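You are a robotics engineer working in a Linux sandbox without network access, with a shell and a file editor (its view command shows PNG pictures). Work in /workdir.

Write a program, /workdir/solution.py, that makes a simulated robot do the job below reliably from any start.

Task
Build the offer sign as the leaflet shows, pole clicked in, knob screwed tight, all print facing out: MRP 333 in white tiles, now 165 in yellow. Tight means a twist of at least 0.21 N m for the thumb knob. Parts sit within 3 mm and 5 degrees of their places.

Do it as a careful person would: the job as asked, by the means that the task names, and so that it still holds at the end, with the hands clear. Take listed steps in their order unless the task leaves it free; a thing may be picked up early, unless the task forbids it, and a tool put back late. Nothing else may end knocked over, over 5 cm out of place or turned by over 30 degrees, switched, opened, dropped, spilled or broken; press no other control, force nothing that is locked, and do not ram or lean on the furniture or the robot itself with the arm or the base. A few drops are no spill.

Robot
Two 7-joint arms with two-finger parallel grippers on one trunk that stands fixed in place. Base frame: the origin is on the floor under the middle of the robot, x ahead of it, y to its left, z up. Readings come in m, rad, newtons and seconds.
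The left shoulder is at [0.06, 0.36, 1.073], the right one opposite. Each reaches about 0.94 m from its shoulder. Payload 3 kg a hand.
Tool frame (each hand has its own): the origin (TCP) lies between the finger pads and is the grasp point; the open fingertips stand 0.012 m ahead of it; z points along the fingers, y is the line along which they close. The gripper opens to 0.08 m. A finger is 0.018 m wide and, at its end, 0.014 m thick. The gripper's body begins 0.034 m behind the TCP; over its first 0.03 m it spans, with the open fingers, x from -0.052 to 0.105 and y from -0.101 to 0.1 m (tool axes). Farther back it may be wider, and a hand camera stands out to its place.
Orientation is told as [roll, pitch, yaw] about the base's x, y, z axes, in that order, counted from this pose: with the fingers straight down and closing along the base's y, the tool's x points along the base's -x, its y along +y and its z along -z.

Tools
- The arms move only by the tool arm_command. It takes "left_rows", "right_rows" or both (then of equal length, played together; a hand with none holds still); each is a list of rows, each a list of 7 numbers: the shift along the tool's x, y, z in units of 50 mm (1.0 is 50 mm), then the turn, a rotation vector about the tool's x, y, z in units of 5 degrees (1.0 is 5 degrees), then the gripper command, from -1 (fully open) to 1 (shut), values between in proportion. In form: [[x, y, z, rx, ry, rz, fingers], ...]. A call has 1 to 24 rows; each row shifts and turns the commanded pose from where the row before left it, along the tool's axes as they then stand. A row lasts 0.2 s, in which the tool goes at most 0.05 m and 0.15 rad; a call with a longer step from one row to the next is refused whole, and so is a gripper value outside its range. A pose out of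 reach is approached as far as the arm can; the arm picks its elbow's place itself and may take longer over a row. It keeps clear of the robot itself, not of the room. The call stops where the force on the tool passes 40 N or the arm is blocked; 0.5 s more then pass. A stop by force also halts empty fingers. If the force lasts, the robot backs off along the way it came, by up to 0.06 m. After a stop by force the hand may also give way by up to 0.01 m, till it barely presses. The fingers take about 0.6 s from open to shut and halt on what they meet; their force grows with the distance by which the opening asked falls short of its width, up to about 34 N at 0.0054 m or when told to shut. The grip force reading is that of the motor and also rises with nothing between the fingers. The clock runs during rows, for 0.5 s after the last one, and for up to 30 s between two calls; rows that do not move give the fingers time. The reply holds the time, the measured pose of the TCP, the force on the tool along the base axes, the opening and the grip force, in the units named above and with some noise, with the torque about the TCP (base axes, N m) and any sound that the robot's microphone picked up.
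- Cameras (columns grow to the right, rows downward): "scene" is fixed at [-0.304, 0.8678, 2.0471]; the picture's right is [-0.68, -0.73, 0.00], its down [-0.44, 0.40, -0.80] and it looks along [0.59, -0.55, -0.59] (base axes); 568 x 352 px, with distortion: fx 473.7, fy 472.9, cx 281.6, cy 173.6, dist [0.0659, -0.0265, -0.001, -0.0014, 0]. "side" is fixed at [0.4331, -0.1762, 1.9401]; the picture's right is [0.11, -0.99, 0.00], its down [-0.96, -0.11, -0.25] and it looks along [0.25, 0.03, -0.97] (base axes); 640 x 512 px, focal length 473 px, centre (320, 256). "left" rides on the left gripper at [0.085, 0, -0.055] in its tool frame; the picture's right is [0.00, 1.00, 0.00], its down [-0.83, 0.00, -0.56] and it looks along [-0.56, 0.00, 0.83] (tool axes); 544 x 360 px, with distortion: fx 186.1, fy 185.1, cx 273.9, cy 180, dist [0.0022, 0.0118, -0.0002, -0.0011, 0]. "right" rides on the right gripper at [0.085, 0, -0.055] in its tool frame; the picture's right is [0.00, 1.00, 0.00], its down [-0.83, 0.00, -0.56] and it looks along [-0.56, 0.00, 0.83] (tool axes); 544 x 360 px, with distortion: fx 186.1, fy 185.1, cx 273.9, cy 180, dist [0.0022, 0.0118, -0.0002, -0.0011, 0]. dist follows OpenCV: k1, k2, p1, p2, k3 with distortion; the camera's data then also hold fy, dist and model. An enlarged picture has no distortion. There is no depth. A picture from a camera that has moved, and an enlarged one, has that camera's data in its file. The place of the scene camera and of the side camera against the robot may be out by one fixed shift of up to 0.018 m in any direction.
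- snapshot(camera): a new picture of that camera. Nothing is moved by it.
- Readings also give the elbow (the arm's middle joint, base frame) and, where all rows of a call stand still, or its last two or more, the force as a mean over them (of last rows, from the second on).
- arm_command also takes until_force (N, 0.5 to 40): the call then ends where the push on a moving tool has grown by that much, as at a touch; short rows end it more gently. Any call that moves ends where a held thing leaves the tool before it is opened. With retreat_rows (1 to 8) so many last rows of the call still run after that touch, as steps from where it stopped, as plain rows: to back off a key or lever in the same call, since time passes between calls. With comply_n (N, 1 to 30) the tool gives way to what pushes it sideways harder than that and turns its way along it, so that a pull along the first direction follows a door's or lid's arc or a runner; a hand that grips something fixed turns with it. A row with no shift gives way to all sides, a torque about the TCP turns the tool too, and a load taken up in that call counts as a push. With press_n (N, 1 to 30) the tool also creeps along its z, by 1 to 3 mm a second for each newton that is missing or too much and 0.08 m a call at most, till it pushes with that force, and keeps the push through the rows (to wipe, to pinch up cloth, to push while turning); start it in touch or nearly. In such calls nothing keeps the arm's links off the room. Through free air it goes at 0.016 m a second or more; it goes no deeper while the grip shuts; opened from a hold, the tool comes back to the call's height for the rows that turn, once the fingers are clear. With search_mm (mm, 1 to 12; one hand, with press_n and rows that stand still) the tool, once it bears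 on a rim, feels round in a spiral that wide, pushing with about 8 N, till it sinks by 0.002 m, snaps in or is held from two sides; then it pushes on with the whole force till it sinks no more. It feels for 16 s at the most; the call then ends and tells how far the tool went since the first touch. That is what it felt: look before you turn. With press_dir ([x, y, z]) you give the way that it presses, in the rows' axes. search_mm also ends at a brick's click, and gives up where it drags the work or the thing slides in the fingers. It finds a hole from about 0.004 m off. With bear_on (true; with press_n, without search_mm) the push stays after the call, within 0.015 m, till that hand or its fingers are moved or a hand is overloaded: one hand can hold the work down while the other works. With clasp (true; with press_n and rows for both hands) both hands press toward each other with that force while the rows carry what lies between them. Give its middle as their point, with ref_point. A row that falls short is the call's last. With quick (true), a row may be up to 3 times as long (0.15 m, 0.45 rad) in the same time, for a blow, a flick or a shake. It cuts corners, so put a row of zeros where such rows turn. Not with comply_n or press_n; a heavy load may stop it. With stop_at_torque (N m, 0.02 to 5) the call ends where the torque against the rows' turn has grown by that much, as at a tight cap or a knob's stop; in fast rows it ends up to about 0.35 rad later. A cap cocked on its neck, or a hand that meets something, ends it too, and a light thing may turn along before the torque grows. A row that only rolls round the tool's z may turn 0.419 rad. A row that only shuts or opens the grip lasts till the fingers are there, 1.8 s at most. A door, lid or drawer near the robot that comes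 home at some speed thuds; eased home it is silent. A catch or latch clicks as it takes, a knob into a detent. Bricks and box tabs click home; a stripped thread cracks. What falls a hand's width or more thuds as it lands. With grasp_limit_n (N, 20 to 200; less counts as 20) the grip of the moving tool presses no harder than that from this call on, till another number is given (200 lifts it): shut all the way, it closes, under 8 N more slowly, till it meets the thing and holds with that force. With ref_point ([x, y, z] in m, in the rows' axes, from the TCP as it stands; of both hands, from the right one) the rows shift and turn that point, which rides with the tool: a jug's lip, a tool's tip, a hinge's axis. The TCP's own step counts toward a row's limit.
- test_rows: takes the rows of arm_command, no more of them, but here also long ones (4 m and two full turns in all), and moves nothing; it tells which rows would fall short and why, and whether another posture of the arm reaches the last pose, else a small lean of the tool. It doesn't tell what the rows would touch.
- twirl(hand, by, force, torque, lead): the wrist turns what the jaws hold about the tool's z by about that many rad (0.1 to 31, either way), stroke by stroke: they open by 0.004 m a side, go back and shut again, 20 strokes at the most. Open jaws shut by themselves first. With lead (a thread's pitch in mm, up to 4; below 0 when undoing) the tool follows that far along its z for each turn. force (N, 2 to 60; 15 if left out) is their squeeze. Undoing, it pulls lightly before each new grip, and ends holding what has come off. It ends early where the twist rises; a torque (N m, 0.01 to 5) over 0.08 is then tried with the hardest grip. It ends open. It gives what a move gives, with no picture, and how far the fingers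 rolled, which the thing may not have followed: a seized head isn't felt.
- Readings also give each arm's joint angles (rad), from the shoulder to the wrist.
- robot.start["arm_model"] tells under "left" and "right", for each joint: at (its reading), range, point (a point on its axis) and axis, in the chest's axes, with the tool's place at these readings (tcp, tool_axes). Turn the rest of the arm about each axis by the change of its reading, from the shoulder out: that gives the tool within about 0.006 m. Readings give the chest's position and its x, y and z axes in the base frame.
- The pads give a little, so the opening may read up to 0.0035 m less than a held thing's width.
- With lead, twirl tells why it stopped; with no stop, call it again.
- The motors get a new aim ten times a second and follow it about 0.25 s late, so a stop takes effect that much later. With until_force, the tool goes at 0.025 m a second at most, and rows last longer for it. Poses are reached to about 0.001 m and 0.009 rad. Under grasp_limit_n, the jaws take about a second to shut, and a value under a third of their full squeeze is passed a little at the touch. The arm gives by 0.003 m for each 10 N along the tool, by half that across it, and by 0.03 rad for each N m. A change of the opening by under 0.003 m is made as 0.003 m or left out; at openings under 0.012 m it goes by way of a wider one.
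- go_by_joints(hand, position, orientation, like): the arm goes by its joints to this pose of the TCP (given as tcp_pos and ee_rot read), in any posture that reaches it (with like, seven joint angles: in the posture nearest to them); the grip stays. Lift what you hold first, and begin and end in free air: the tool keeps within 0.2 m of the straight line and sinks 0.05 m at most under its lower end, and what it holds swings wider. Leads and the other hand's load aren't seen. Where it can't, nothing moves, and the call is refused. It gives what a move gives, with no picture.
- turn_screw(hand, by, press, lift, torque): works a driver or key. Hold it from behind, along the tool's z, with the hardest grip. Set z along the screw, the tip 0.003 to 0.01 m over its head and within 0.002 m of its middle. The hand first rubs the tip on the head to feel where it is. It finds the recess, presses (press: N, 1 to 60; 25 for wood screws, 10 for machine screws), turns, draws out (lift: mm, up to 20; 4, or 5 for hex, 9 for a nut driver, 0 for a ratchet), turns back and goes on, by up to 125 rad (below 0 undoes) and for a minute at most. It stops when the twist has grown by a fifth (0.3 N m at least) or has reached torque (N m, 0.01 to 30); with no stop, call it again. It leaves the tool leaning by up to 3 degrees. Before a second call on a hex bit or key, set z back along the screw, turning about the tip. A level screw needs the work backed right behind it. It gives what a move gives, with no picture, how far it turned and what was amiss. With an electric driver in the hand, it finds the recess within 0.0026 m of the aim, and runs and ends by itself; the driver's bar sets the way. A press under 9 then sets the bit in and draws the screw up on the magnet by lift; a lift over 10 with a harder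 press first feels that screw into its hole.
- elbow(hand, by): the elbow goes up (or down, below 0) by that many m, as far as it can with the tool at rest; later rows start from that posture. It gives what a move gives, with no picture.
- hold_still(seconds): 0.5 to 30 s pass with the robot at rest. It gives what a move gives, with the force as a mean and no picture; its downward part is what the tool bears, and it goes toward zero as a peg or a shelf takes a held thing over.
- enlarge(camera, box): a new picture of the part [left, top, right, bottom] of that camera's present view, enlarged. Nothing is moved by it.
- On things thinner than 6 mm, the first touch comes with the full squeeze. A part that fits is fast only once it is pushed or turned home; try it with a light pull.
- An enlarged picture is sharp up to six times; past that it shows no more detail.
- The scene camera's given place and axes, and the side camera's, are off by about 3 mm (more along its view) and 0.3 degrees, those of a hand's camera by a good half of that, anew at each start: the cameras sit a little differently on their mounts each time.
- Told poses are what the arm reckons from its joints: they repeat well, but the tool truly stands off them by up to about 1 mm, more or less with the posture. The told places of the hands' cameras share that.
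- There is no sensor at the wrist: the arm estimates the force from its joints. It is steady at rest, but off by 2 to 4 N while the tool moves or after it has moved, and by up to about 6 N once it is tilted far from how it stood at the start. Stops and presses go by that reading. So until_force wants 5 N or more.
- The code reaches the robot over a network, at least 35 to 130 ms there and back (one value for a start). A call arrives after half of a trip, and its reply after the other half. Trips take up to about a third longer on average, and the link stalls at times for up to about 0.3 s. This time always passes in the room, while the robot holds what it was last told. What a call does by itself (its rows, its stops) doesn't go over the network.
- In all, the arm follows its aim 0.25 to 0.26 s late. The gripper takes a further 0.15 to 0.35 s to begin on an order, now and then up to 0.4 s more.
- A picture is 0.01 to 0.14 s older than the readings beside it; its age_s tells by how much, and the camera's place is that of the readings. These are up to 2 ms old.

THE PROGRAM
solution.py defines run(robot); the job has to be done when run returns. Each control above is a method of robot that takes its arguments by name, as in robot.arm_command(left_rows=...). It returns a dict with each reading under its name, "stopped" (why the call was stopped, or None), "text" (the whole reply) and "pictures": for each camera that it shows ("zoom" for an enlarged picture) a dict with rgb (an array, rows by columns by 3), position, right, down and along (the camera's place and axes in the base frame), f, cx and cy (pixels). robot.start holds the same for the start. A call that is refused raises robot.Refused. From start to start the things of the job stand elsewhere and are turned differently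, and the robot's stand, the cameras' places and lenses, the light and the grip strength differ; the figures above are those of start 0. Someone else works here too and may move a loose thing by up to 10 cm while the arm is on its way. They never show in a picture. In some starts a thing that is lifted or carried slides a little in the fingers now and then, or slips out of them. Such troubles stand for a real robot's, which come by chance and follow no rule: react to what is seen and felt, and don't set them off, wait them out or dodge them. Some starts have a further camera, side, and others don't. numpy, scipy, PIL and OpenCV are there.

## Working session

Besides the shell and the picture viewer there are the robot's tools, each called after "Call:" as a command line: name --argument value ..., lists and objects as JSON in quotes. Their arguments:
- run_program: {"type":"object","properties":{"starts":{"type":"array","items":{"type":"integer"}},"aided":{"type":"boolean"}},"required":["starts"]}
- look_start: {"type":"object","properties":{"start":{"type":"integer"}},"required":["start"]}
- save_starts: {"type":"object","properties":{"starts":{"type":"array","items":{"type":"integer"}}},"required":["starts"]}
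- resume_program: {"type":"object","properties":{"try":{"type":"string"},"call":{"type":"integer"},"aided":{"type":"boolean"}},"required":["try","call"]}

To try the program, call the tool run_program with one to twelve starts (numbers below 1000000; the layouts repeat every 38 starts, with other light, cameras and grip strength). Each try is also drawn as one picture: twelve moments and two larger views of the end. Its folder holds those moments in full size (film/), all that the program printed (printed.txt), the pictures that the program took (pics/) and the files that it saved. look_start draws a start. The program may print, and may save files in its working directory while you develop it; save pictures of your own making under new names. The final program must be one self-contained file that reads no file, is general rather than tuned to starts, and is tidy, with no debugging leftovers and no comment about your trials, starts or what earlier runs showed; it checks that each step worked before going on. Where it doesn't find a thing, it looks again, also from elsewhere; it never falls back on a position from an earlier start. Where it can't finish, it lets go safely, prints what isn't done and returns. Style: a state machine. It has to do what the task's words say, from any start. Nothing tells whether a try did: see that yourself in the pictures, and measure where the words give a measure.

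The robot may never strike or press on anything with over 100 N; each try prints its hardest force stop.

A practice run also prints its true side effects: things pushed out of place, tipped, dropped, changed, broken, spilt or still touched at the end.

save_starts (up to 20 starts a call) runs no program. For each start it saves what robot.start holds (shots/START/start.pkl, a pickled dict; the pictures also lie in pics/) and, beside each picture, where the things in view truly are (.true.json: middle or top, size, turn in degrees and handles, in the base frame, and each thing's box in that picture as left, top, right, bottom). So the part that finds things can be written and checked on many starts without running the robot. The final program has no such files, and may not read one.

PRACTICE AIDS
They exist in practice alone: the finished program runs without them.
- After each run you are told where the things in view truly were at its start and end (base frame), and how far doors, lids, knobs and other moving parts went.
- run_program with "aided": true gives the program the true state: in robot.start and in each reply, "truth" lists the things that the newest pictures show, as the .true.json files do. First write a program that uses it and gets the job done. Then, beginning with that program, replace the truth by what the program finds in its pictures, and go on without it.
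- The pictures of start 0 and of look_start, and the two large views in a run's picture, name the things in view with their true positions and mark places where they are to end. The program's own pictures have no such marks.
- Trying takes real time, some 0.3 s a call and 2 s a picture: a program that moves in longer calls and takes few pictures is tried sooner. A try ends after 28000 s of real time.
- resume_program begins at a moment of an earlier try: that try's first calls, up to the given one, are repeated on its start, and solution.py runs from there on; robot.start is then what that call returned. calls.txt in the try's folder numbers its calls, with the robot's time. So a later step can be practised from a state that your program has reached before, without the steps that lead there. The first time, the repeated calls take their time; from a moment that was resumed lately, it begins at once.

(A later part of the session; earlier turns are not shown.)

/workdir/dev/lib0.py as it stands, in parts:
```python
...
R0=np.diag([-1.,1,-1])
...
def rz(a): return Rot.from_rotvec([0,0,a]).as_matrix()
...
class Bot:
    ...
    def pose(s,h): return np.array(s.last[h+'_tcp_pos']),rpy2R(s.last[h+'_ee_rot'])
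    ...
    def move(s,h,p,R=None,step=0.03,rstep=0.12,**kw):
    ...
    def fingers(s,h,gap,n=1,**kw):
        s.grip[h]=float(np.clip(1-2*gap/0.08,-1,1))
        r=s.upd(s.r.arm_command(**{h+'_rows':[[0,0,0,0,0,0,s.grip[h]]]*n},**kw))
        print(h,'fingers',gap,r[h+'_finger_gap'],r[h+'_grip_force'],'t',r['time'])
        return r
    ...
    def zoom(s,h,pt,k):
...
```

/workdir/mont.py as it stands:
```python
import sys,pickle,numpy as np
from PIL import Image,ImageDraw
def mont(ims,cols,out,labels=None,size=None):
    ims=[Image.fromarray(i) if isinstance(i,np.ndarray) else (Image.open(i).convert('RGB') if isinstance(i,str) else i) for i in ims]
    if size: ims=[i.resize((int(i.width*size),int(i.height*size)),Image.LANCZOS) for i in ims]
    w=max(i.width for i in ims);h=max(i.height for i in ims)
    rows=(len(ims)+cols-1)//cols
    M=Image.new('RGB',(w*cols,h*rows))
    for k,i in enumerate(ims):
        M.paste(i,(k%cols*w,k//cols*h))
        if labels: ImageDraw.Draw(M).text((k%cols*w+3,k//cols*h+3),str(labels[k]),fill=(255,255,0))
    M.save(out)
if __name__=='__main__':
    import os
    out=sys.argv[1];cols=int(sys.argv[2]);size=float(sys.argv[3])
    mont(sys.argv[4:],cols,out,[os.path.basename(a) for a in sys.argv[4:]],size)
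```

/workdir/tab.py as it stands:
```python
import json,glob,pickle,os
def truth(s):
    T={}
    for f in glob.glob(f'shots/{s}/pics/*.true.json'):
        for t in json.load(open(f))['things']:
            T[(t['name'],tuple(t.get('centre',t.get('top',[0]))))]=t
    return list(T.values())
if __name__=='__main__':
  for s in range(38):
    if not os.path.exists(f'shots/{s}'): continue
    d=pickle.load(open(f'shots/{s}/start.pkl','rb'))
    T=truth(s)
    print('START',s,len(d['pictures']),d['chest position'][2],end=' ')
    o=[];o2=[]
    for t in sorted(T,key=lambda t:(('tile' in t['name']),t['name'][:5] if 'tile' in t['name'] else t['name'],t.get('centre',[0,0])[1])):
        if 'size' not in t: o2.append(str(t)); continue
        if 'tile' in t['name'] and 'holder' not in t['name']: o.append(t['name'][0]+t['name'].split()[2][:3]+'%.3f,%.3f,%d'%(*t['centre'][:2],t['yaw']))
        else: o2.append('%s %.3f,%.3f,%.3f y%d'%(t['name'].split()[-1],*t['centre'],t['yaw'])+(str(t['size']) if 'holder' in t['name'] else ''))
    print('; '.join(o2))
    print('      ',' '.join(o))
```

View /workdir/v/a.png

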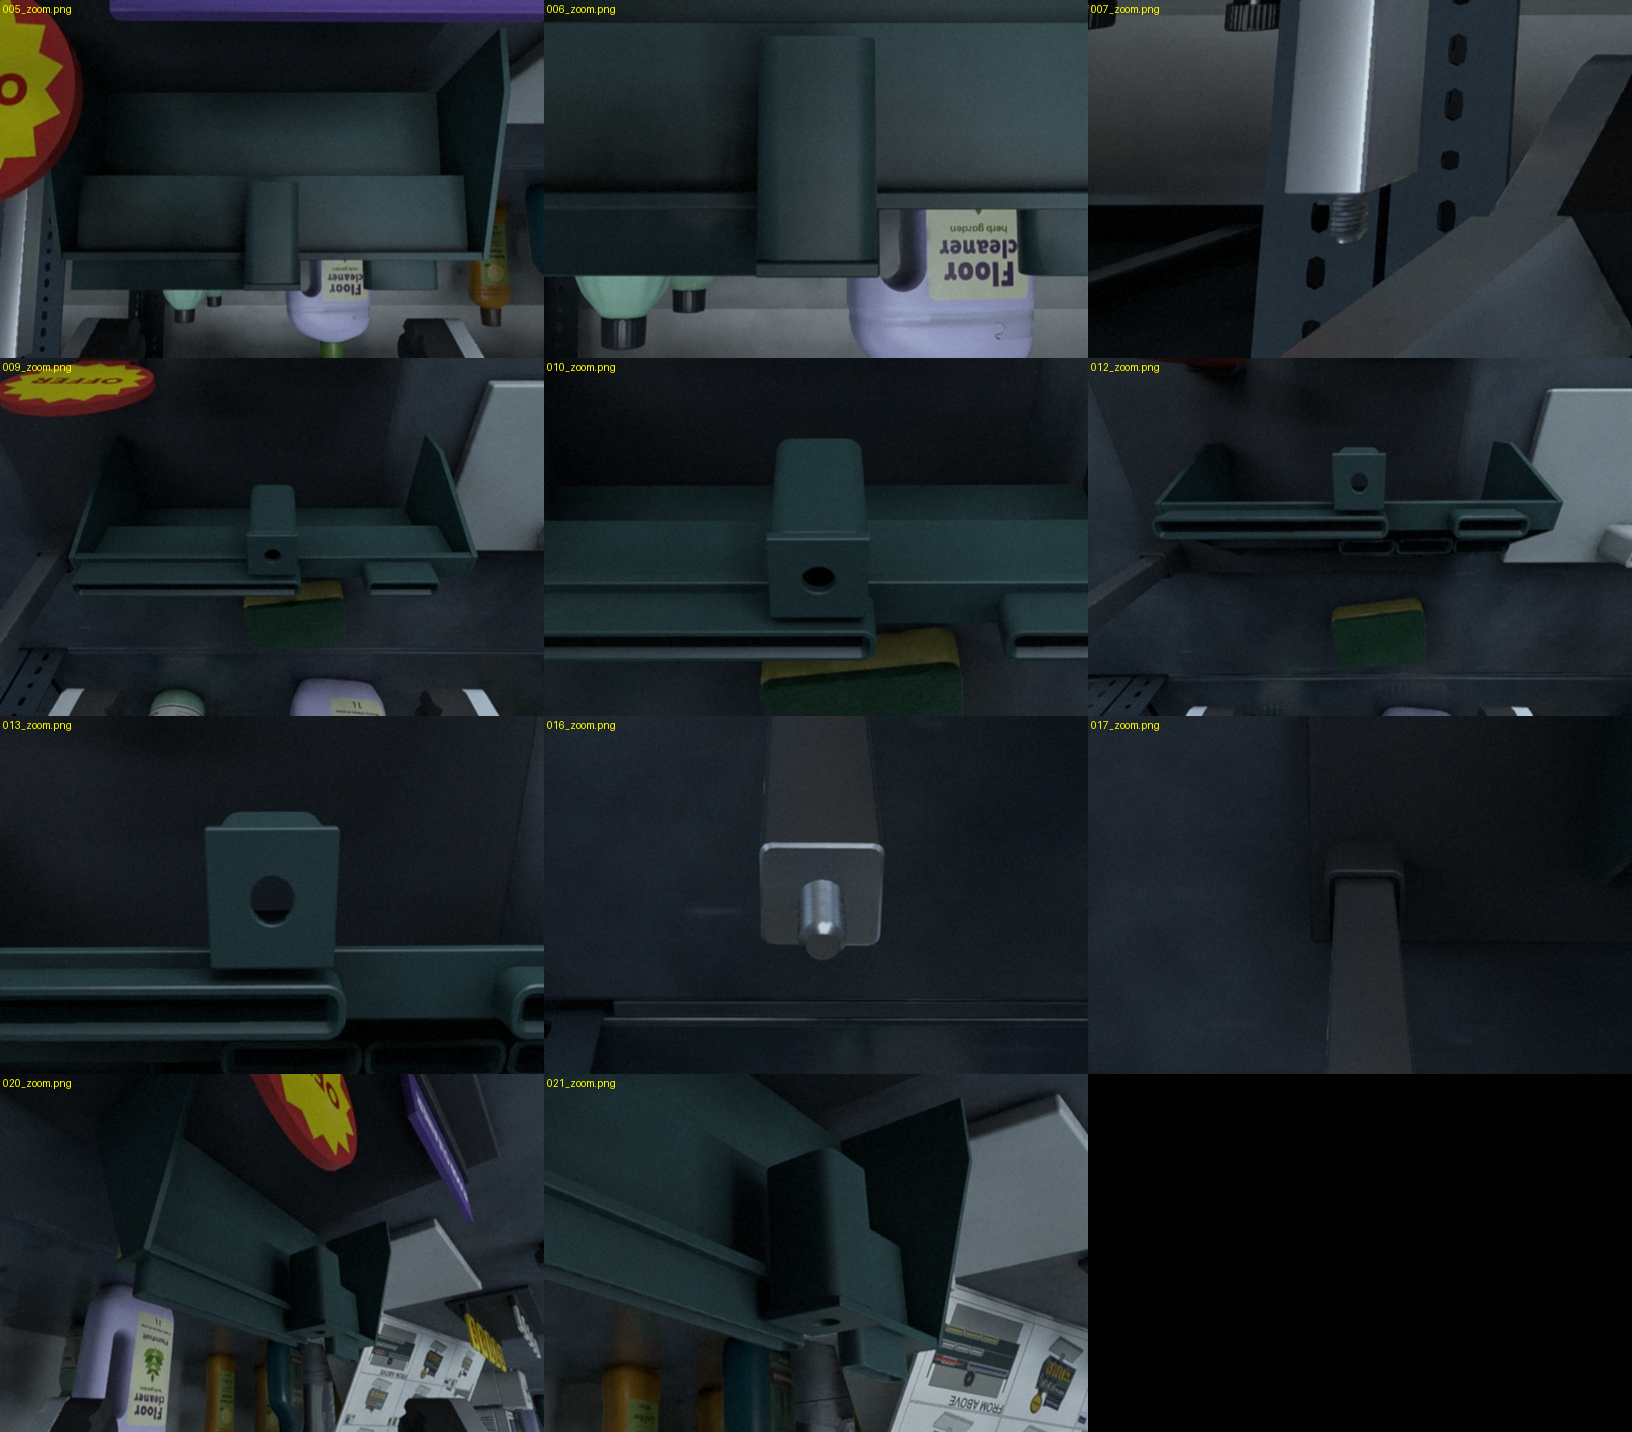

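View /workdir/v/b.png

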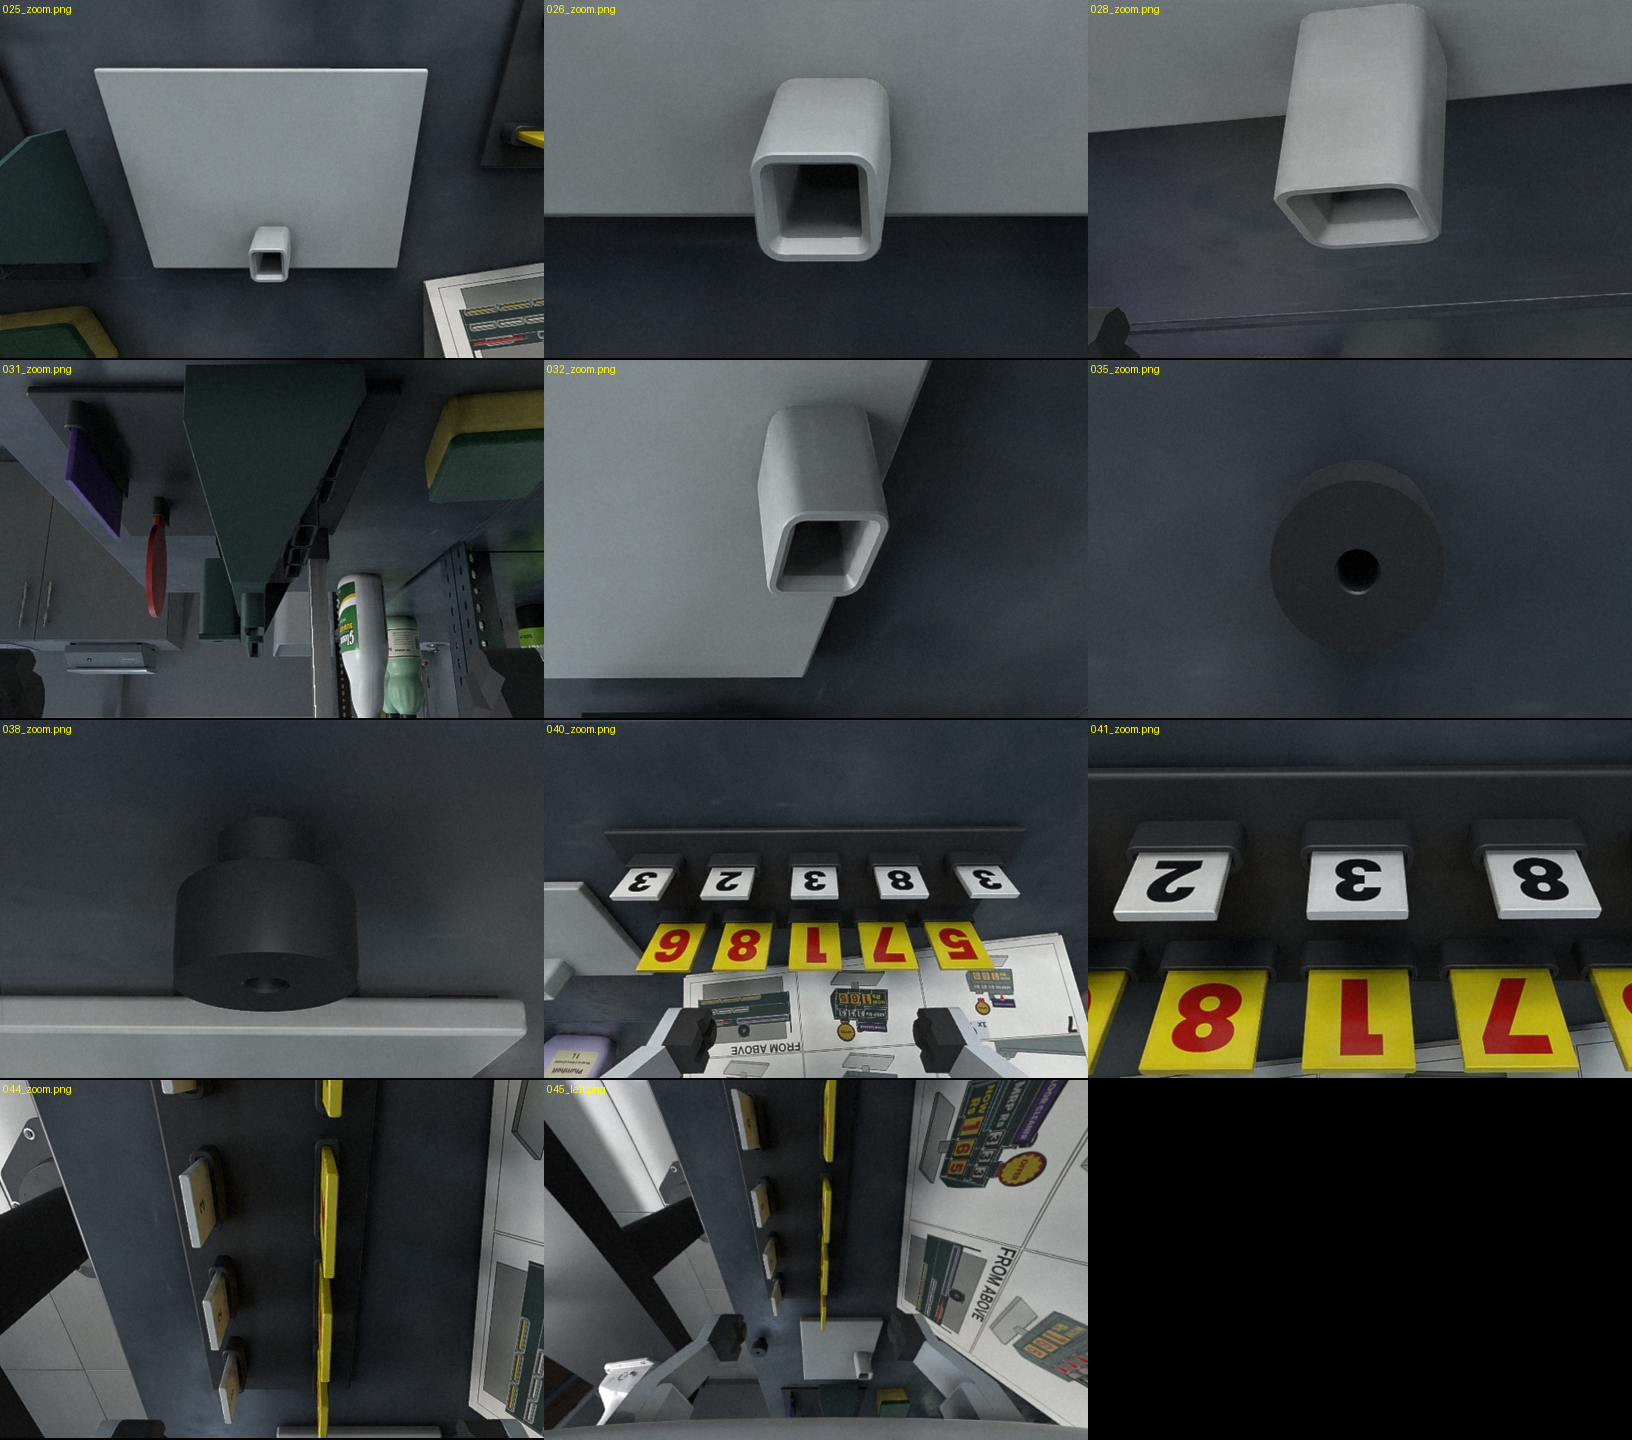

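```bash
cd /workdir
cat > dev/geo.py <<'E'
import json,numpy as np
from PIL import Image
def load(path):
    path=path.replace('.png','')
    c=json.load(open(path+'.json')); c={k:(np.array(v) if isinstance(v,list) else v) for k,v in c.items()}
    c['rgb']=np.array(Image.open(path+'.png').convert('RGB')); return c
def ray(c,u,v):
    d=c['along']+c['right']*(u-c['cx'])/c['f']+c['down']*(v-c['cy'])/c.get('fy',c['f']); return c['position'],d/np.linalg.norm(d)
def tri(*obs):
    A=np.zeros((3,3));b=np.zeros(3)
    for c,u,v in obs:
        o,d=ray(c,u,v);M=np.eye(3)-np.outer(d,d);A+=M;b+=M@o
    return np.linalg.solve(A,b)
def onplane(c,u,v,ax,val):
    o,d=ray(c,u,v); return o+d*(val-o[ax])/d[ax]
E
cat > /tmp/t.py <<'E'
import sys; sys.path.insert(0,'dev')
from geo import *
a=load('runs/005_start0/pics/006_zoom');b=load('runs/005_start0/pics/011_zoom')
L=lambda p:np.round(np.array([-(p[1]+0.353),p[0]-0.814,p[2]-0.884])*1000,1)
for n,p,q in [('whiteA',(88,562),(607,893)),('whiteC',(297,562),(842,893)),('yelR',(346,449),(889,804)),('wall front',(460,432),(1003,793)),('wall top',(464,620),(1044,958)),('step2 front',(452,533),(1018,869)),('step2 back',(443,556),(1005,910)),('step1 back',(437,452),(985,830)),('step1 front',(452,422),(997,788)),('M bottom',(434,577),(1003,926))]:
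    print(n,L(tri((a,p[0],p[1]-360),(b,q[0]-544,q[1]-720))))
print('on top')
for n,q in [('cap',(790,1033)),('cap',(838,1033)),('hole',(814,1015)),('plate',(783,985)),('plate',(1044,985)),('disc',(624,985)),('disc',(707,985)),('pl f',(900,977)),('pl b',(900,993))]:
    print(n,L(onplane(b,q[0]-544,q[1]-720,2,1.005)))
L=lambda p:np.round(np.array([(p[1]+0.232),-(p[0]-0.649),p[2]-0.884])*1000,1)
c=load('runs/006_start34/pics/031_zoom')
for q in [(186,366),(366,366),(364,400),(183,415),(237,584),(268,584)]:
    print('wall',L(onplane(c,q[0],q[1]-360,1,-0.232+0.107)))
for q in [(204,558),(199,634),(240,640)]:
    print('sleeve',L(onplane(c,q[0],q[1]-360,1,-0.232+0.011)))
c=load('runs/006_start34/pics/013_zoom')
for q in [(205,826),(340,826),(211,968),(334,968),(251,900),(294,900),(100,985),(100,1039),(346,1010),(100,997),(100,1024)]:
    print('top',L(onplane(c,q[0],q[1]-716,2,1.005)))
c=load('runs/006_start34/pics/006_zoom')
for q in [(762,36),(874,36),(757,262),(757,277),(879,277)]:
    print('back',L(onplane(c,q[0]-544,q[1],0,0.649-0.037)))
c=load('runs/006_start34/pics/026_zoom')
for q in [(752,180),(888,180),(820,154),(820,261),(761,180),(872,180)]:
    print('socket',np.round(onplane(c,q[0]-544,q[1],2,0.924)*1000,1))
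c=load('runs/006_start34/pics/025_zoom')
for q in [(95,69),(428,69),(155,268),(397,268)]:
    print('foot',np.round(onplane(c,q[0],q[1],2,0.884)*1000,1))
c=load('runs/006_start34/pics/016_zoom')
for q in [(760,850),(884,850),(764,943),(879,943),(825,940)]:
    print('pole',np.round(onplane(c,q[0]-544,q[1]-716,2,1.054)*1000,1))
E
python3 /tmp/t.py
```

```text
whiteA [101.7 -14.1  82.4]
whiteC [-12.5 -13.4  81.5]
yelR [-40.9 -38.2  21.7]
wall front [-107.7  -41.3   11.3]
wall top [-107.1    7.7  106.9]
step2 front [-100.9  -18.6   66. ]
step2 back [-101.3    2.9   69.1]
step1 back [-104.   -18.7    6.4]
step1 front [-105.3  -42.2    4.3]
M bottom [-95.1   5.1  82. ]
on top
cap [ 14.   43.1 121. ]
cap [-10.   43.2 121. ]
hole [  1.9  30.8 121. ]
plate [ 15.8  12.2 121. ]
plate [-102.5   12.7  121. ]
disc [ 87.3  11.9 121. ]
disc [ 50.   12.1 121. ]
pl f [-36.5   7.9 121. ]
pl b [-37.7  17.2 121. ]
wall [107.   42.7   2.5]
wall [107.  -43.5   2.9]
wall [107.  -41.2  21.4]
wall [107.   42.9  29. ]
wall [107.   17.2 107.4]
wall [107.    4.4 107.5]
sleeve [11.  40.5 72.8]
sleeve [ 11.   42.  116.9]
sleeve [ 11.   18.7 120.2]
top [-12.4  43.9 121. ]
top [ 11.2  43.8 121. ]
top [-12.5  20.1 121. ]
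top [ 11.3  20.1 121. ]
top [ -4.6  32.1 121. ]
top [  3.4  32.  121. ]
top [-34.4  17.  121. ]
top [-35.8   6.4 121. ]
top [ 14.  12. 121.]
top [-34.7  14.7 121. ]
top [-35.4   9.4 121. ]
back [-11.9  37.   70.5]
back [11.2 37.  70.6]
back [-12.6  37.  116.6]
back [-12.6  37.  119.6]
back [ 11.8  37.  119.6]
socket [676.6 -13.2 924. ]
socket [676.6  13.3 924. ]
socket [6.71e+02 5.00e-01 9.24e+02]
socket [695.2  -1.4 924. ]
socket [676.6 -11.4 924. ]
socket [676.6  10.2 924. ]
foot [576.  -96.8 884. ]
foot [576.   94.2 884. ]
foot [707.  -97.4 884. ]
foot [707.2  94.5 884. ]
pole [ 688.3 -415.3 1054. ]
pole [ 688.3 -399.3 1054. ]
pole [ 703.1 -415.1 1054. ]
pole [ 703.1 -399.4 1054. ]
pole [ 702.6 -406.7 1054. ]
```

```bash
cd /workdir; cat >> dev/lib0.py <<'E'
def tr(robot,name,cam='side'):
    for c in (cam,'scene','right'):
        r=robot.snapshot(camera=c)
        for t in r['truth']:
            if t['name']==name: return t
def tget(T,name): return [t for t in T if t['name']==name]
def tail(r):
    return ' | '.join(l for l in r['text'].split('\n') if not any(l.startswith(k) for k in('left_','right_','chest','time','right joints','left joints')))
E
cat > dev/e3.py <<'E'
def run(robot):
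    b=Bot(robot); T=robot.start['truth']
    pole=np.array(tget(T,'sign pole')[0]['centre']); f=tget(T,'sign foot')[0]; fr=tget(T,'sign frame')[0]
    a=(f['yaw']+90)*D; sock=np.array(f['centre'])+rz(a)@[0.042,0,0]
    b.move('left',[0.45,0.40,1.15],R0)
    b.fingers('right',0.04)
    b.move('right',[pole[0],pole[1],1.12],R0)
    b.move('right',[pole[0],pole[1],1.04],R0)
    b.fingers('right',0)
    b.move('right',[pole[0],pole[1],1.10],R0,step=0.01)
    r=robot.hold_still(seconds=1); print(r['right_wrist_force'])
    R=rz(a)@R0
    b.move('right',[sock[0],sock[1],1.09],R)
    b.zoom('right',[sock[0],sock[1],0.924],6); b.zoom('right',[sock[0],sock[1],1.0],1.5)
    for z in (1.075,1.06,1.05,1.045,1.042,1.040,1.038,1.036,1.034,1.032):
        r=b.move('right',[sock[0],sock[1],z],R,step=0.004,until_force=30); print(tail(r))
        if r['stopped']: break
    b.zoom('right',[sock[0],sock[1],0.924],6)
    p,_=b.pose('right')
    b.move('right',p+[0,0,0.02],R,step=0.004)
    r=robot.hold_still(seconds=1); print('lifted',r['right_wrist_force'],r['right_torque'])
    print(tr(robot,'sign foot'),tr(robot,'sign pole'))
    b.move('right',p+[-0.06,0,0.02],R,step=0.01)
    r=b.move('right',p+[-0.06,0,0.0],R,step=0.004,until_force=10)
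    b.fingers('right',0.05)
    b.move('right',p+[-0.06,0,0.1],R)
    print(tr(robot,'sign foot'),tr(robot,'sign pole'))
    for x in (0.76,0.77,0.78,0.80,0.82,0.83,0.84):
        rows=b.rows('right',[x,-0.36,1.08],R0,step=1,rstep=1)
        print(x,robot.test_rows(right_rows=rows)['text'][:100])
E
cat dev/lib0.py dev/e3.py > solution.py
```

```text
(no output)
```

Call:
run_program --starts '[21]' --aided true

```text
start 21: the program ran to its end; ended at 30 s after 31 calls; force stops 1, the hardest at 46 N; side effects: none; picture: runs/007_start21/film.png
truly, at the start (base frame, m): sign foot middle [0.67, -0.077, 0.9], turned -89.0 degrees; sign frame middle [0.664, -0.303, 0.944], turned -90.0 degrees; name plate middle [0.545, -0.255, 0.906], turned -90.0 degrees; offer disc middle [0.565, -0.365, 0.929], turned -90.0 degrees; white number three tile middle [0.552, 0.349, 0.905], turned -90.0 degrees; white number three tile middle [0.552, 0.235, 0.905], turned -90.0 degrees; white number three tile middle [0.552, 0.121, 0.905], turned -90.0 degrees; yellow number one tile middle [0.608, 0.235, 0.914], turned -90.0 degrees; yellow number six tile middle [0.608, 0.121, 0.914], turned -90.0 degrees; yellow number five tile middle [0.608, 0.349, 0.914], turned -90.0 degrees; sign pole middle [0.7, -0.443, 0.974], turned -90.0 degrees; thumb knob middle [0.806, -0.387, 0.888], turned -6.0 degrees; yellow number seven tile middle [0.608, 0.292, 0.914], turned -90.0 degrees; sign parts holder middle [0.62, -0.325, 0.895], turned -90.0 degrees; white number eight tile middle [0.552, 0.292, 0.905], turned -90.0 degrees; price card middle [0.866, 0.339, 1.214], turned -90.0 degrees
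truly, at the end (base frame, m): sign foot middle [0.67, -0.077, 0.9], turned -89.0 degrees; sign frame middle [0.657, -0.28, 0.944], turned -89.0 degrees; name plate middle [0.545, -0.255, 0.906], turned -90.0 degrees; offer disc middle [0.565, -0.365, 0.929], turned -90.0 degrees; white number three tile middle [0.552, 0.349, 0.905], turned -90.0 degrees; white number three tile middle [0.552, 0.235, 0.905], turned -90.0 degrees; white number three tile middle [0.552, 0.121, 0.905], turned -90.0 degrees; yellow number one tile middle [0.608, 0.235, 0.914], turned -90.0 degrees; yellow number six tile middle [0.608, 0.121, 0.914], turned -90.0 degrees; yellow number five tile middle [0.608, 0.349, 0.914], turned -90.0 degrees; sign pole middle [0.659, -0.076, 0.979], turned -89.0 degrees; thumb knob middle [0.806, -0.387, 0.888], turned -6.0 degrees; white number eight tile middle [0.552, 0.292, 0.905], turned -90.0 degrees; yellow number seven tile middle [0.608, 0.292, 0.914], turned -90.0 degrees; floor cleaner cap middle [0.947, -0.197, 1.115], turned -98.0 degrees; number tile holder middle [0.58, 0.235, 0.887], turned -90.0 degrees
truly, parts that move: spray bottle trigger turns from 0 (shut) to 20 (open) degrees: -0 at the start, -0 to -0 on the way, -0 at the end
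1
right move [ 0.7   -0.443  1.12 ] err [ 0.6 -0.9  0.3] rot [0.11 0.11 0.11] F [-0.2, 0.0, 0.1] t 5.7
right move [ 0.7   -0.443  1.04 ] err [-0.3  0.1 -0.2] rot [0.   0.   0.11] F [1.1, -0.2, 0.2] t 6.9
right fingers 0 0.016 30.3 t 8.3
right move [ 0.7   -0.443  1.1  ] err [-0.6  0.4 -0.1] rot [0. 0. 0.] F [-0.4, -0.2, -1.2] t 10.3
[-0.5, -0.3, -1.2]
right move [ 0.712  -0.0763  1.09  ] err [ 0.8 -0.5 -0.6] rot [-0.11 -0.17 -0.08] F [-0.6, -0.9, -1.0] t 15.1
right move [ 0.712  -0.0763  1.075 ] err [0.3 0.4 5.1] rot [-0.05 -0.4  -0.08] F [-1.1, -1.6, 7.4] t 16.6

right move [ 0.712  -0.0763  1.06  ] err [ 0.9 -0.3 10.8] rot [ 0.01 -0.57 -0.08] F [-1.8, -1.8, 23.8] t 18.4

STOP stopped in row 5 (right hand): the force on the tool passed its limit at 46 N (the readings are from after the stop); the commanded pose is now the measured one
right move [ 0.712  -0.0763  1.05  ] err [ 1.8 -0.3 20.9] rot [-0.1  -0.92  0.09] F [-0.3, 0.4, 3.2] t 19.9
stops so far: 1, the hardest at 46 N | stopped in row 5 (right hand): the force on the tool passed its limit at 46 N (the readings are from after the stop); the commanded pose is now the measured one
right move [ 0.7138 -0.0766  1.0909] err [-0.1  0.  -1.2] rot [0.11 0.29 0.09] F [-0.7, -0.1, -1.3] t 21.7
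lifted [-0.6, -0.3, -1.3] [-0.01, -0.05, -0.39]
{'name': 'sign foot', 'centre': [0.67, -0.077, 0.9], 'size': [0.19, 0.13, 0.048], 'yaw': -89.0, 'tilt': 0, 'foot_top_z': [0.876, 0.924]} {'name': 'sign pole', 'centre': [0.716, -0.077, 1.033], 'size': [0.016, 0.016, 0.181], 'yaw': -89.0, 'tilt': 2, 'foot_top_z': [0.942, 1.124]}
right move [ 0.6538 -0.0766  1.0909] err [-0.7  0.5  0.2] rot [-0.17 -0.29  0.09] F [-0.7, -0.9, -0.2] t 25.3
right move [ 0.6538 -0.0766  1.0709] err [ 0.7 -0.1  0. ] rot [ 0.11  0.17 -0.03] F [-0.3, -0.8, -1.3] t 27.1
right fingers 0.05 0.0501 0.1 t 28.3
right move [ 0.6538 -0.0766  1.1709] err [-0.1 -0.3 -0.5] rot [0.11 0.17 0.09] F [-0.2, -0.2, -0.8] t 29.7
{'name': 'sign foot', 'centre': [0.67, -0.077, 0.9], 'size': [0.19, 0.13, 0.048], 'yaw': -89.0, 'tilt': 0, 'foot_top_z': [0.876, 0.924]} {'name': 'sign pole', 'centre': [0.659, -0.076, 0.979], 'size': [0.016, 0.016, 0.181], 'yaw': -89.0, 'tilt': 0, 'foot_top_z': [0.888, 1.069]}
0.76 every row is in reach
0.77 every row is in reach
0.78 every row is in reach
0.8 every row is in reach
0.82 every row is in reach
0.83 every row is in reach
0.84 right hand would fall short: row 1 (row 1: the arm is stretched; short by 0.008 m and 0.0 rad; no cl
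```

```bash
cd /workdir; R=runs/007_start21; python3 mont.py v/a.png 3 1 $R/pics/*zoom.png; python3 mont.py v/b.png 3 0.8 $R/film/0[3-8]*
```

```text
(no output)
```

View /workdir/v/a.png

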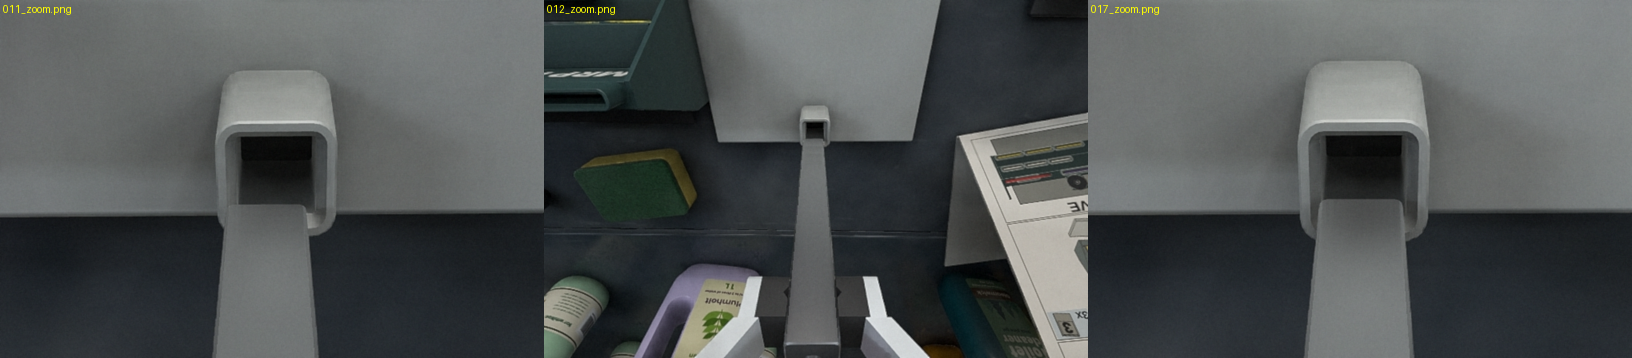

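View /workdir/v/b.png

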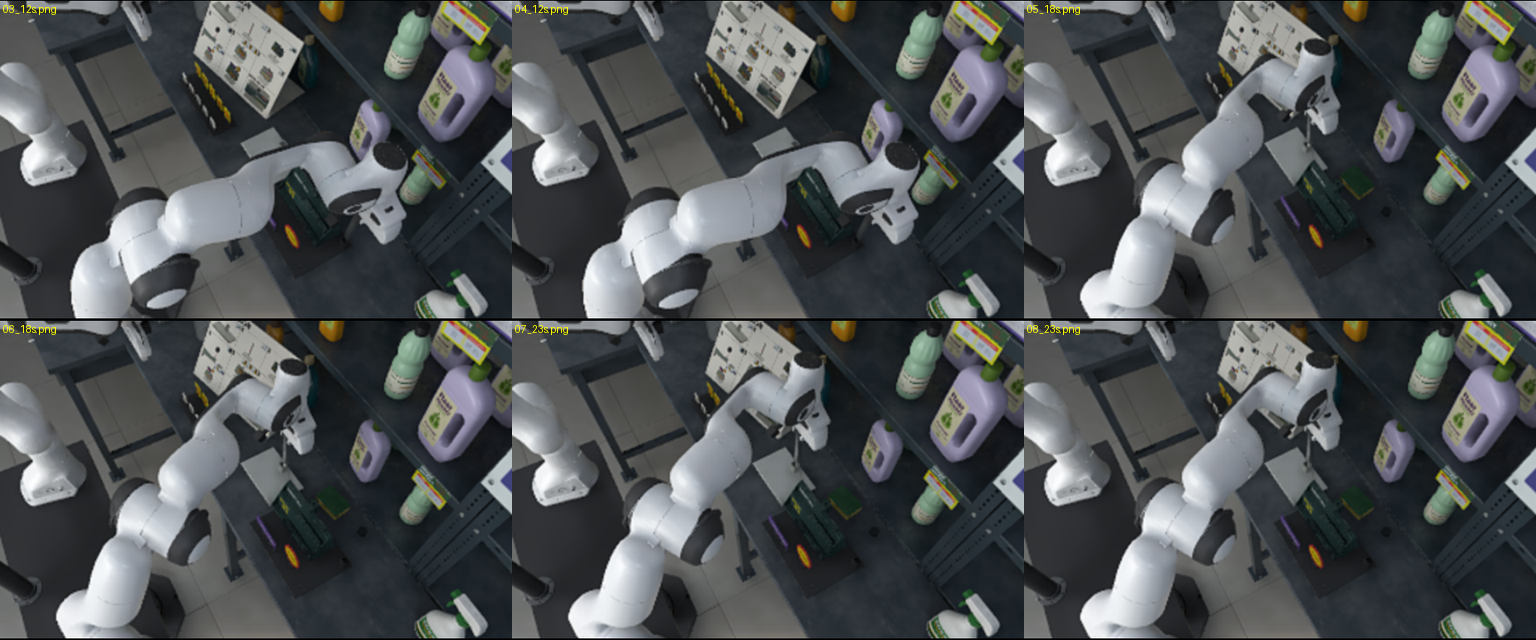

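```bash
cd /workdir
cat > dev/e3.py <<'E'
def run(robot):
    b=Bot(robot); T=robot.start['truth']
    pole=np.array(tget(T,'sign pole')[0]['centre']); f=tget(T,'sign foot')[0]; fr=tget(T,'sign frame')[0]
    a=(f['yaw']+90)*D; sock=np.array(f['centre'])+rz(a)@[0.042,0,0]
    b.move('left',[0.45,0.40,1.15],R0)
    b.fingers('right',0.04)
    b.move('right',[pole[0],pole[1],1.12],R0)
    b.move('right',[pole[0],pole[1],1.04],R0)
    b.fingers('right',0)
    b.move('right',[pole[0],pole[1],1.10],R0,step=0.01)
    b.move('right',[pole[0],pole[1],1.18],R0)
    R=rz(a)@R0
    b.move('right',[sock[0],sock[1],1.18],R)
    b.move('right',[sock[0],sock[1],1.09],R)
    b.zoom('right',[sock[0],sock[1],0.924],6)
    for z in (1.075,1.06,1.05,1.047,1.045,1.043,1.041,1.039,1.037,1.035):
        r=b.move('right',[sock[0],sock[1],z],R,step=0.004,until_force=30); print(tail(r))
        if r['stopped'] or r['right_wrist_force'][2]>26: break
    b.zoom('right',[sock[0],sock[1],0.924],6)
    p,_=b.pose('right')
    b.move('right',p+[0,0,0.02],R,step=0.004)
    r=robot.hold_still(seconds=1); print('lifted',r['right_wrist_force'],r['right_torque'])
    print(tr(robot,'sign foot'),tr(robot,'sign pole'))
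    b.move('right',p+[-0.07,0,0.02],R,step=0.01)
    r=b.move('right',p+[-0.07,0,0.0],R,step=0.004,until_force=20)
    b.fingers('right',0.05)
    b.move('right',p+[-0.07,0,0.1],R)
    print(tr(robot,'sign foot'),tr(robot,'sign pole'))
E
cat dev/lib0.py dev/e3.py > solution.py
```

```text
(no output)
```

Call:
run_program --starts '[21]' --aided true

```text
start 21: the program ran to its end; ended at 37 s after 31 calls; force stops 0; side effects: none; picture: runs/008_start21/film.png
truly, at the start (base frame, m): sign foot middle [0.67, -0.077, 0.9], turned -89.0 degrees; sign frame middle [0.664, -0.303, 0.944], turned -90.0 degrees; name plate middle [0.545, -0.255, 0.906], turned -90.0 degrees; offer disc middle [0.565, -0.365, 0.929], turned -90.0 degrees; white number three tile middle [0.552, 0.349, 0.905], turned -90.0 degrees; white number three tile middle [0.552, 0.235, 0.905], turned -90.0 degrees; white number three tile middle [0.552, 0.121, 0.905], turned -90.0 degrees; yellow number one tile middle [0.608, 0.235, 0.914], turned -90.0 degrees; yellow number six tile middle [0.608, 0.121, 0.914], turned -90.0 degrees; yellow number five tile middle [0.608, 0.349, 0.914], turned -90.0 degrees; sign pole middle [0.7, -0.443, 0.974], turned -90.0 degrees; thumb knob middle [0.806, -0.387, 0.888], turned -6.0 degrees; yellow number seven tile middle [0.608, 0.292, 0.914], turned -90.0 degrees; sign parts holder middle [0.62, -0.325, 0.895], turned -90.0 degrees; white number eight tile middle [0.552, 0.292, 0.905], turned -90.0 degrees; price card middle [0.866, 0.339, 1.214], turned -90.0 degrees
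truly, at the end (base frame, m): sign foot middle [0.67, -0.077, 0.9], turned -89.0 degrees; sign frame middle [0.664, -0.303, 0.944], turned -90.0 degrees; name plate middle [0.545, -0.255, 0.906], turned -90.0 degrees; offer disc middle [0.565, -0.365, 0.929], turned -90.0 degrees; white number three tile middle [0.552, 0.349, 0.905], turned -90.0 degrees; white number three tile middle [0.552, 0.235, 0.905], turned -90.0 degrees; white number three tile middle [0.552, 0.121, 0.905], turned -90.0 degrees; yellow number one tile middle [0.608, 0.235, 0.914], turned -90.0 degrees; yellow number six tile middle [0.608, 0.121, 0.914], turned -90.0 degrees; yellow number five tile middle [0.608, 0.349, 0.914], turned -90.0 degrees; sign pole middle [0.712, -0.076, 0.979], turned -89.0 degrees; thumb knob middle [0.806, -0.387, 0.888], turned -6.0 degrees; white number eight tile middle [0.552, 0.292, 0.905], turned -90.0 degrees; yellow number seven tile middle [0.608, 0.292, 0.914], turned -90.0 degrees; floor cleaner cap middle [0.947, -0.197, 1.115], turned -98.0 degrees; number tile holder middle [0.58, 0.235, 0.887], turned -90.0 degrees
truly, parts that move: spray bottle trigger turns from 0 (shut) to 20 (open) degrees: -0 at the start, -0 to -0 on the way, -0 at the end
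t [-0.17 -0.29 -0.2 ] F [-0.8, -0.2, -0.6] t 14.9
right move [ 0.712  -0.0763  1.09  ] err [-0.7  0.6  0.2] rot [ 0.12 -0.11  0.32] F [-1.2, -0.2, -0.2] t 16.1
right move [ 0.712  -0.0763  1.075 ] err [ 0.5 -0.3 -0.2] rot [-0.23  0.23 -0.08] F [-1.2, -0.7, -0.3] t 17.6

right move [ 0.712  -0.0763  1.06  ] err [-0.4 -0.4 -0.1] rot [ 0.23  0.   -0.08] F [-0.4, -1.5, -0.4] t 19.1

right move [ 0.712  -0.0763  1.05  ] err [ 0.4 -0.  -0.1] rot [ 0.29  0.   -0.08] F [-0.8, -1.2, -1.1] t 20.3

right move [ 0.712  -0.0763  1.047 ] err [-0.2  0.6 -0.2] rot [-0.17  0.11  0.43] F [-0.7, 0.0, -0.9] t 21.3

right move [ 0.712  -0.0763  1.045 ] err [0.7 0.2 0.5] rot [-0.    0.23 -0.08] F [-1.6, 0.2, -0.4] t 22.1

right move [ 0.712  -0.0763  1.043 ] err [-0.3 -0.3  1.5] rot [ 0.12 -0.17 -0.08] F [-1.2, 1.2, 2.8] t 22.9

right move [ 0.712  -0.0763  1.041 ] err [-0.2 -0.1  3.4] rot [ 0.   -0.17 -0.08] F [-1.9, 0.4, 8.2] t 23.7

right move [ 0.712  -0.0763  1.039 ] err [0.2 0.4 5.1] rot [-0.17 -0.12 -0.08] F [-1.6, 0.2, 15.6] t 24.7

right move [ 0.712  -0.0763  1.037 ] err [0.6 0.6 6.3] rot [-0.11 -0.4  -0.08] F [-5.7, -1.0, 26.0] t 25.7
heard: snap
right move [ 0.712  -0.0763  1.035 ] err [0.7 0.6 8.1] rot [ 0.13 -1.03 -0.08] F [-4.8, -0.4, 37.0] t 26.9

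right move [ 0.7127 -0.0757  1.0631] err [ -0.3  -0.1 -20.2] rot [-0.13  0.91 -0.03] F [-0.1, 2.2, 7.5] t 28.8
lifted [0.3, 2.4, 7.6] [0.12, -0.07, -0.41]
{'name': 'sign foot', 'centre': [0.67, -0.077, 0.9], 'size': [0.19, 0.13, 0.048], 'yaw': -89.0, 'tilt': 0, 'foot_top_z': [0.876, 0.924]} {'name': 'sign pole', 'centre': [0.712, -0.076, 0.979], 'size': [0.016, 0.016, 0.181], 'yaw': -89.0, 'tilt': 0, 'foot_top_z': [0.888, 1.069]}
right move [ 0.6427 -0.0757  1.0631] err [ 3.4 -1.3  3.4] rot [ 0.12 -0.28 -0.03] F [8.4, 1.0, 11.5] t 32.8
STOP stopped in row 5 (right hand): the force on the tool changed by as much as was asked; the commanded pose now lies on the row's line, as far along as the tool got
right move [ 0.6427 -0.0757  1.0431] err [ 3.7 -1.3 23.3] rot [0.17 0.   0.03] F [5.0, 1.0, 1.0] t 34.4
right fingers 0.05 0.0501 0.0 t 36.0
right move [ 0.6427 -0.0757  1.1431] err [-1.9 -0.6 -0.7] rot [-0.29  0.45  0.03] F [-0.4, 0.0, -0.5] t 37.2
{'name': 'sign foot', 'centre': [0.67, -0.077, 0.9], 'size': [0.19, 0.13, 0.048], 'yaw': -89.0, 'tilt': 0, 'foot_top_z': [0.876, 0.924]} {'name': 'sign pole', 'centre': [0.712, -0.076, 0.979], 'size': [0.016, 0.016, 0.181], 'yaw': -89.0, 'tilt': 0, 'foot_top_z': [0.888, 1.069]}
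```

```bash
cd /workdir; R=runs/008_start21; tail -12 $R/calls.txt; ls $R/film $R/pics | tr '\n' ' '; python3 - <<'E'
from mont import *
import glob
F=sorted(glob.glob('runs/008_start21/film/*'))[-6:]
mont([Image.open(f).convert('RGB').crop((200,0,480,200)) for f in F],3,'v/b.png',[f[-8:] for f in F],1.8)
E
```

```text
20 26.9 s arm_command
21 27.0 s enlarge
22 28.8 s arm_command
23 30.4 s hold_still
24 30.5 s snapshot
25 30.6 s snapshot
26 32.8 s arm_command
27 34.4 s arm_command
28 36.0 s arm_command
29 37.2 s arm_command
30 37.3 s snapshot
31 37.4 s snapshot
runs/008_start21/film: 00_0s.png 01_6s.png 02_6s.png 03_12s.png 04_18s.png 05_18s.png 06_23s.png 07_23s.png 08_29s.png 09_34s.png 10_34s.png 11_37s.png  runs/008_start21/pics: 000_left.json 000_left.png 000_right.json 000_right.png 000_scene.json 000_scene.png 000_side.json 000_side.png 012_zoom.json 012_zoom.png 025_zoom.json 025_zoom.png 029_side.json 029_side.png 030_side.json 030_side.png 036_side.json 036_side.png 037_side.json 037_side.png 
```

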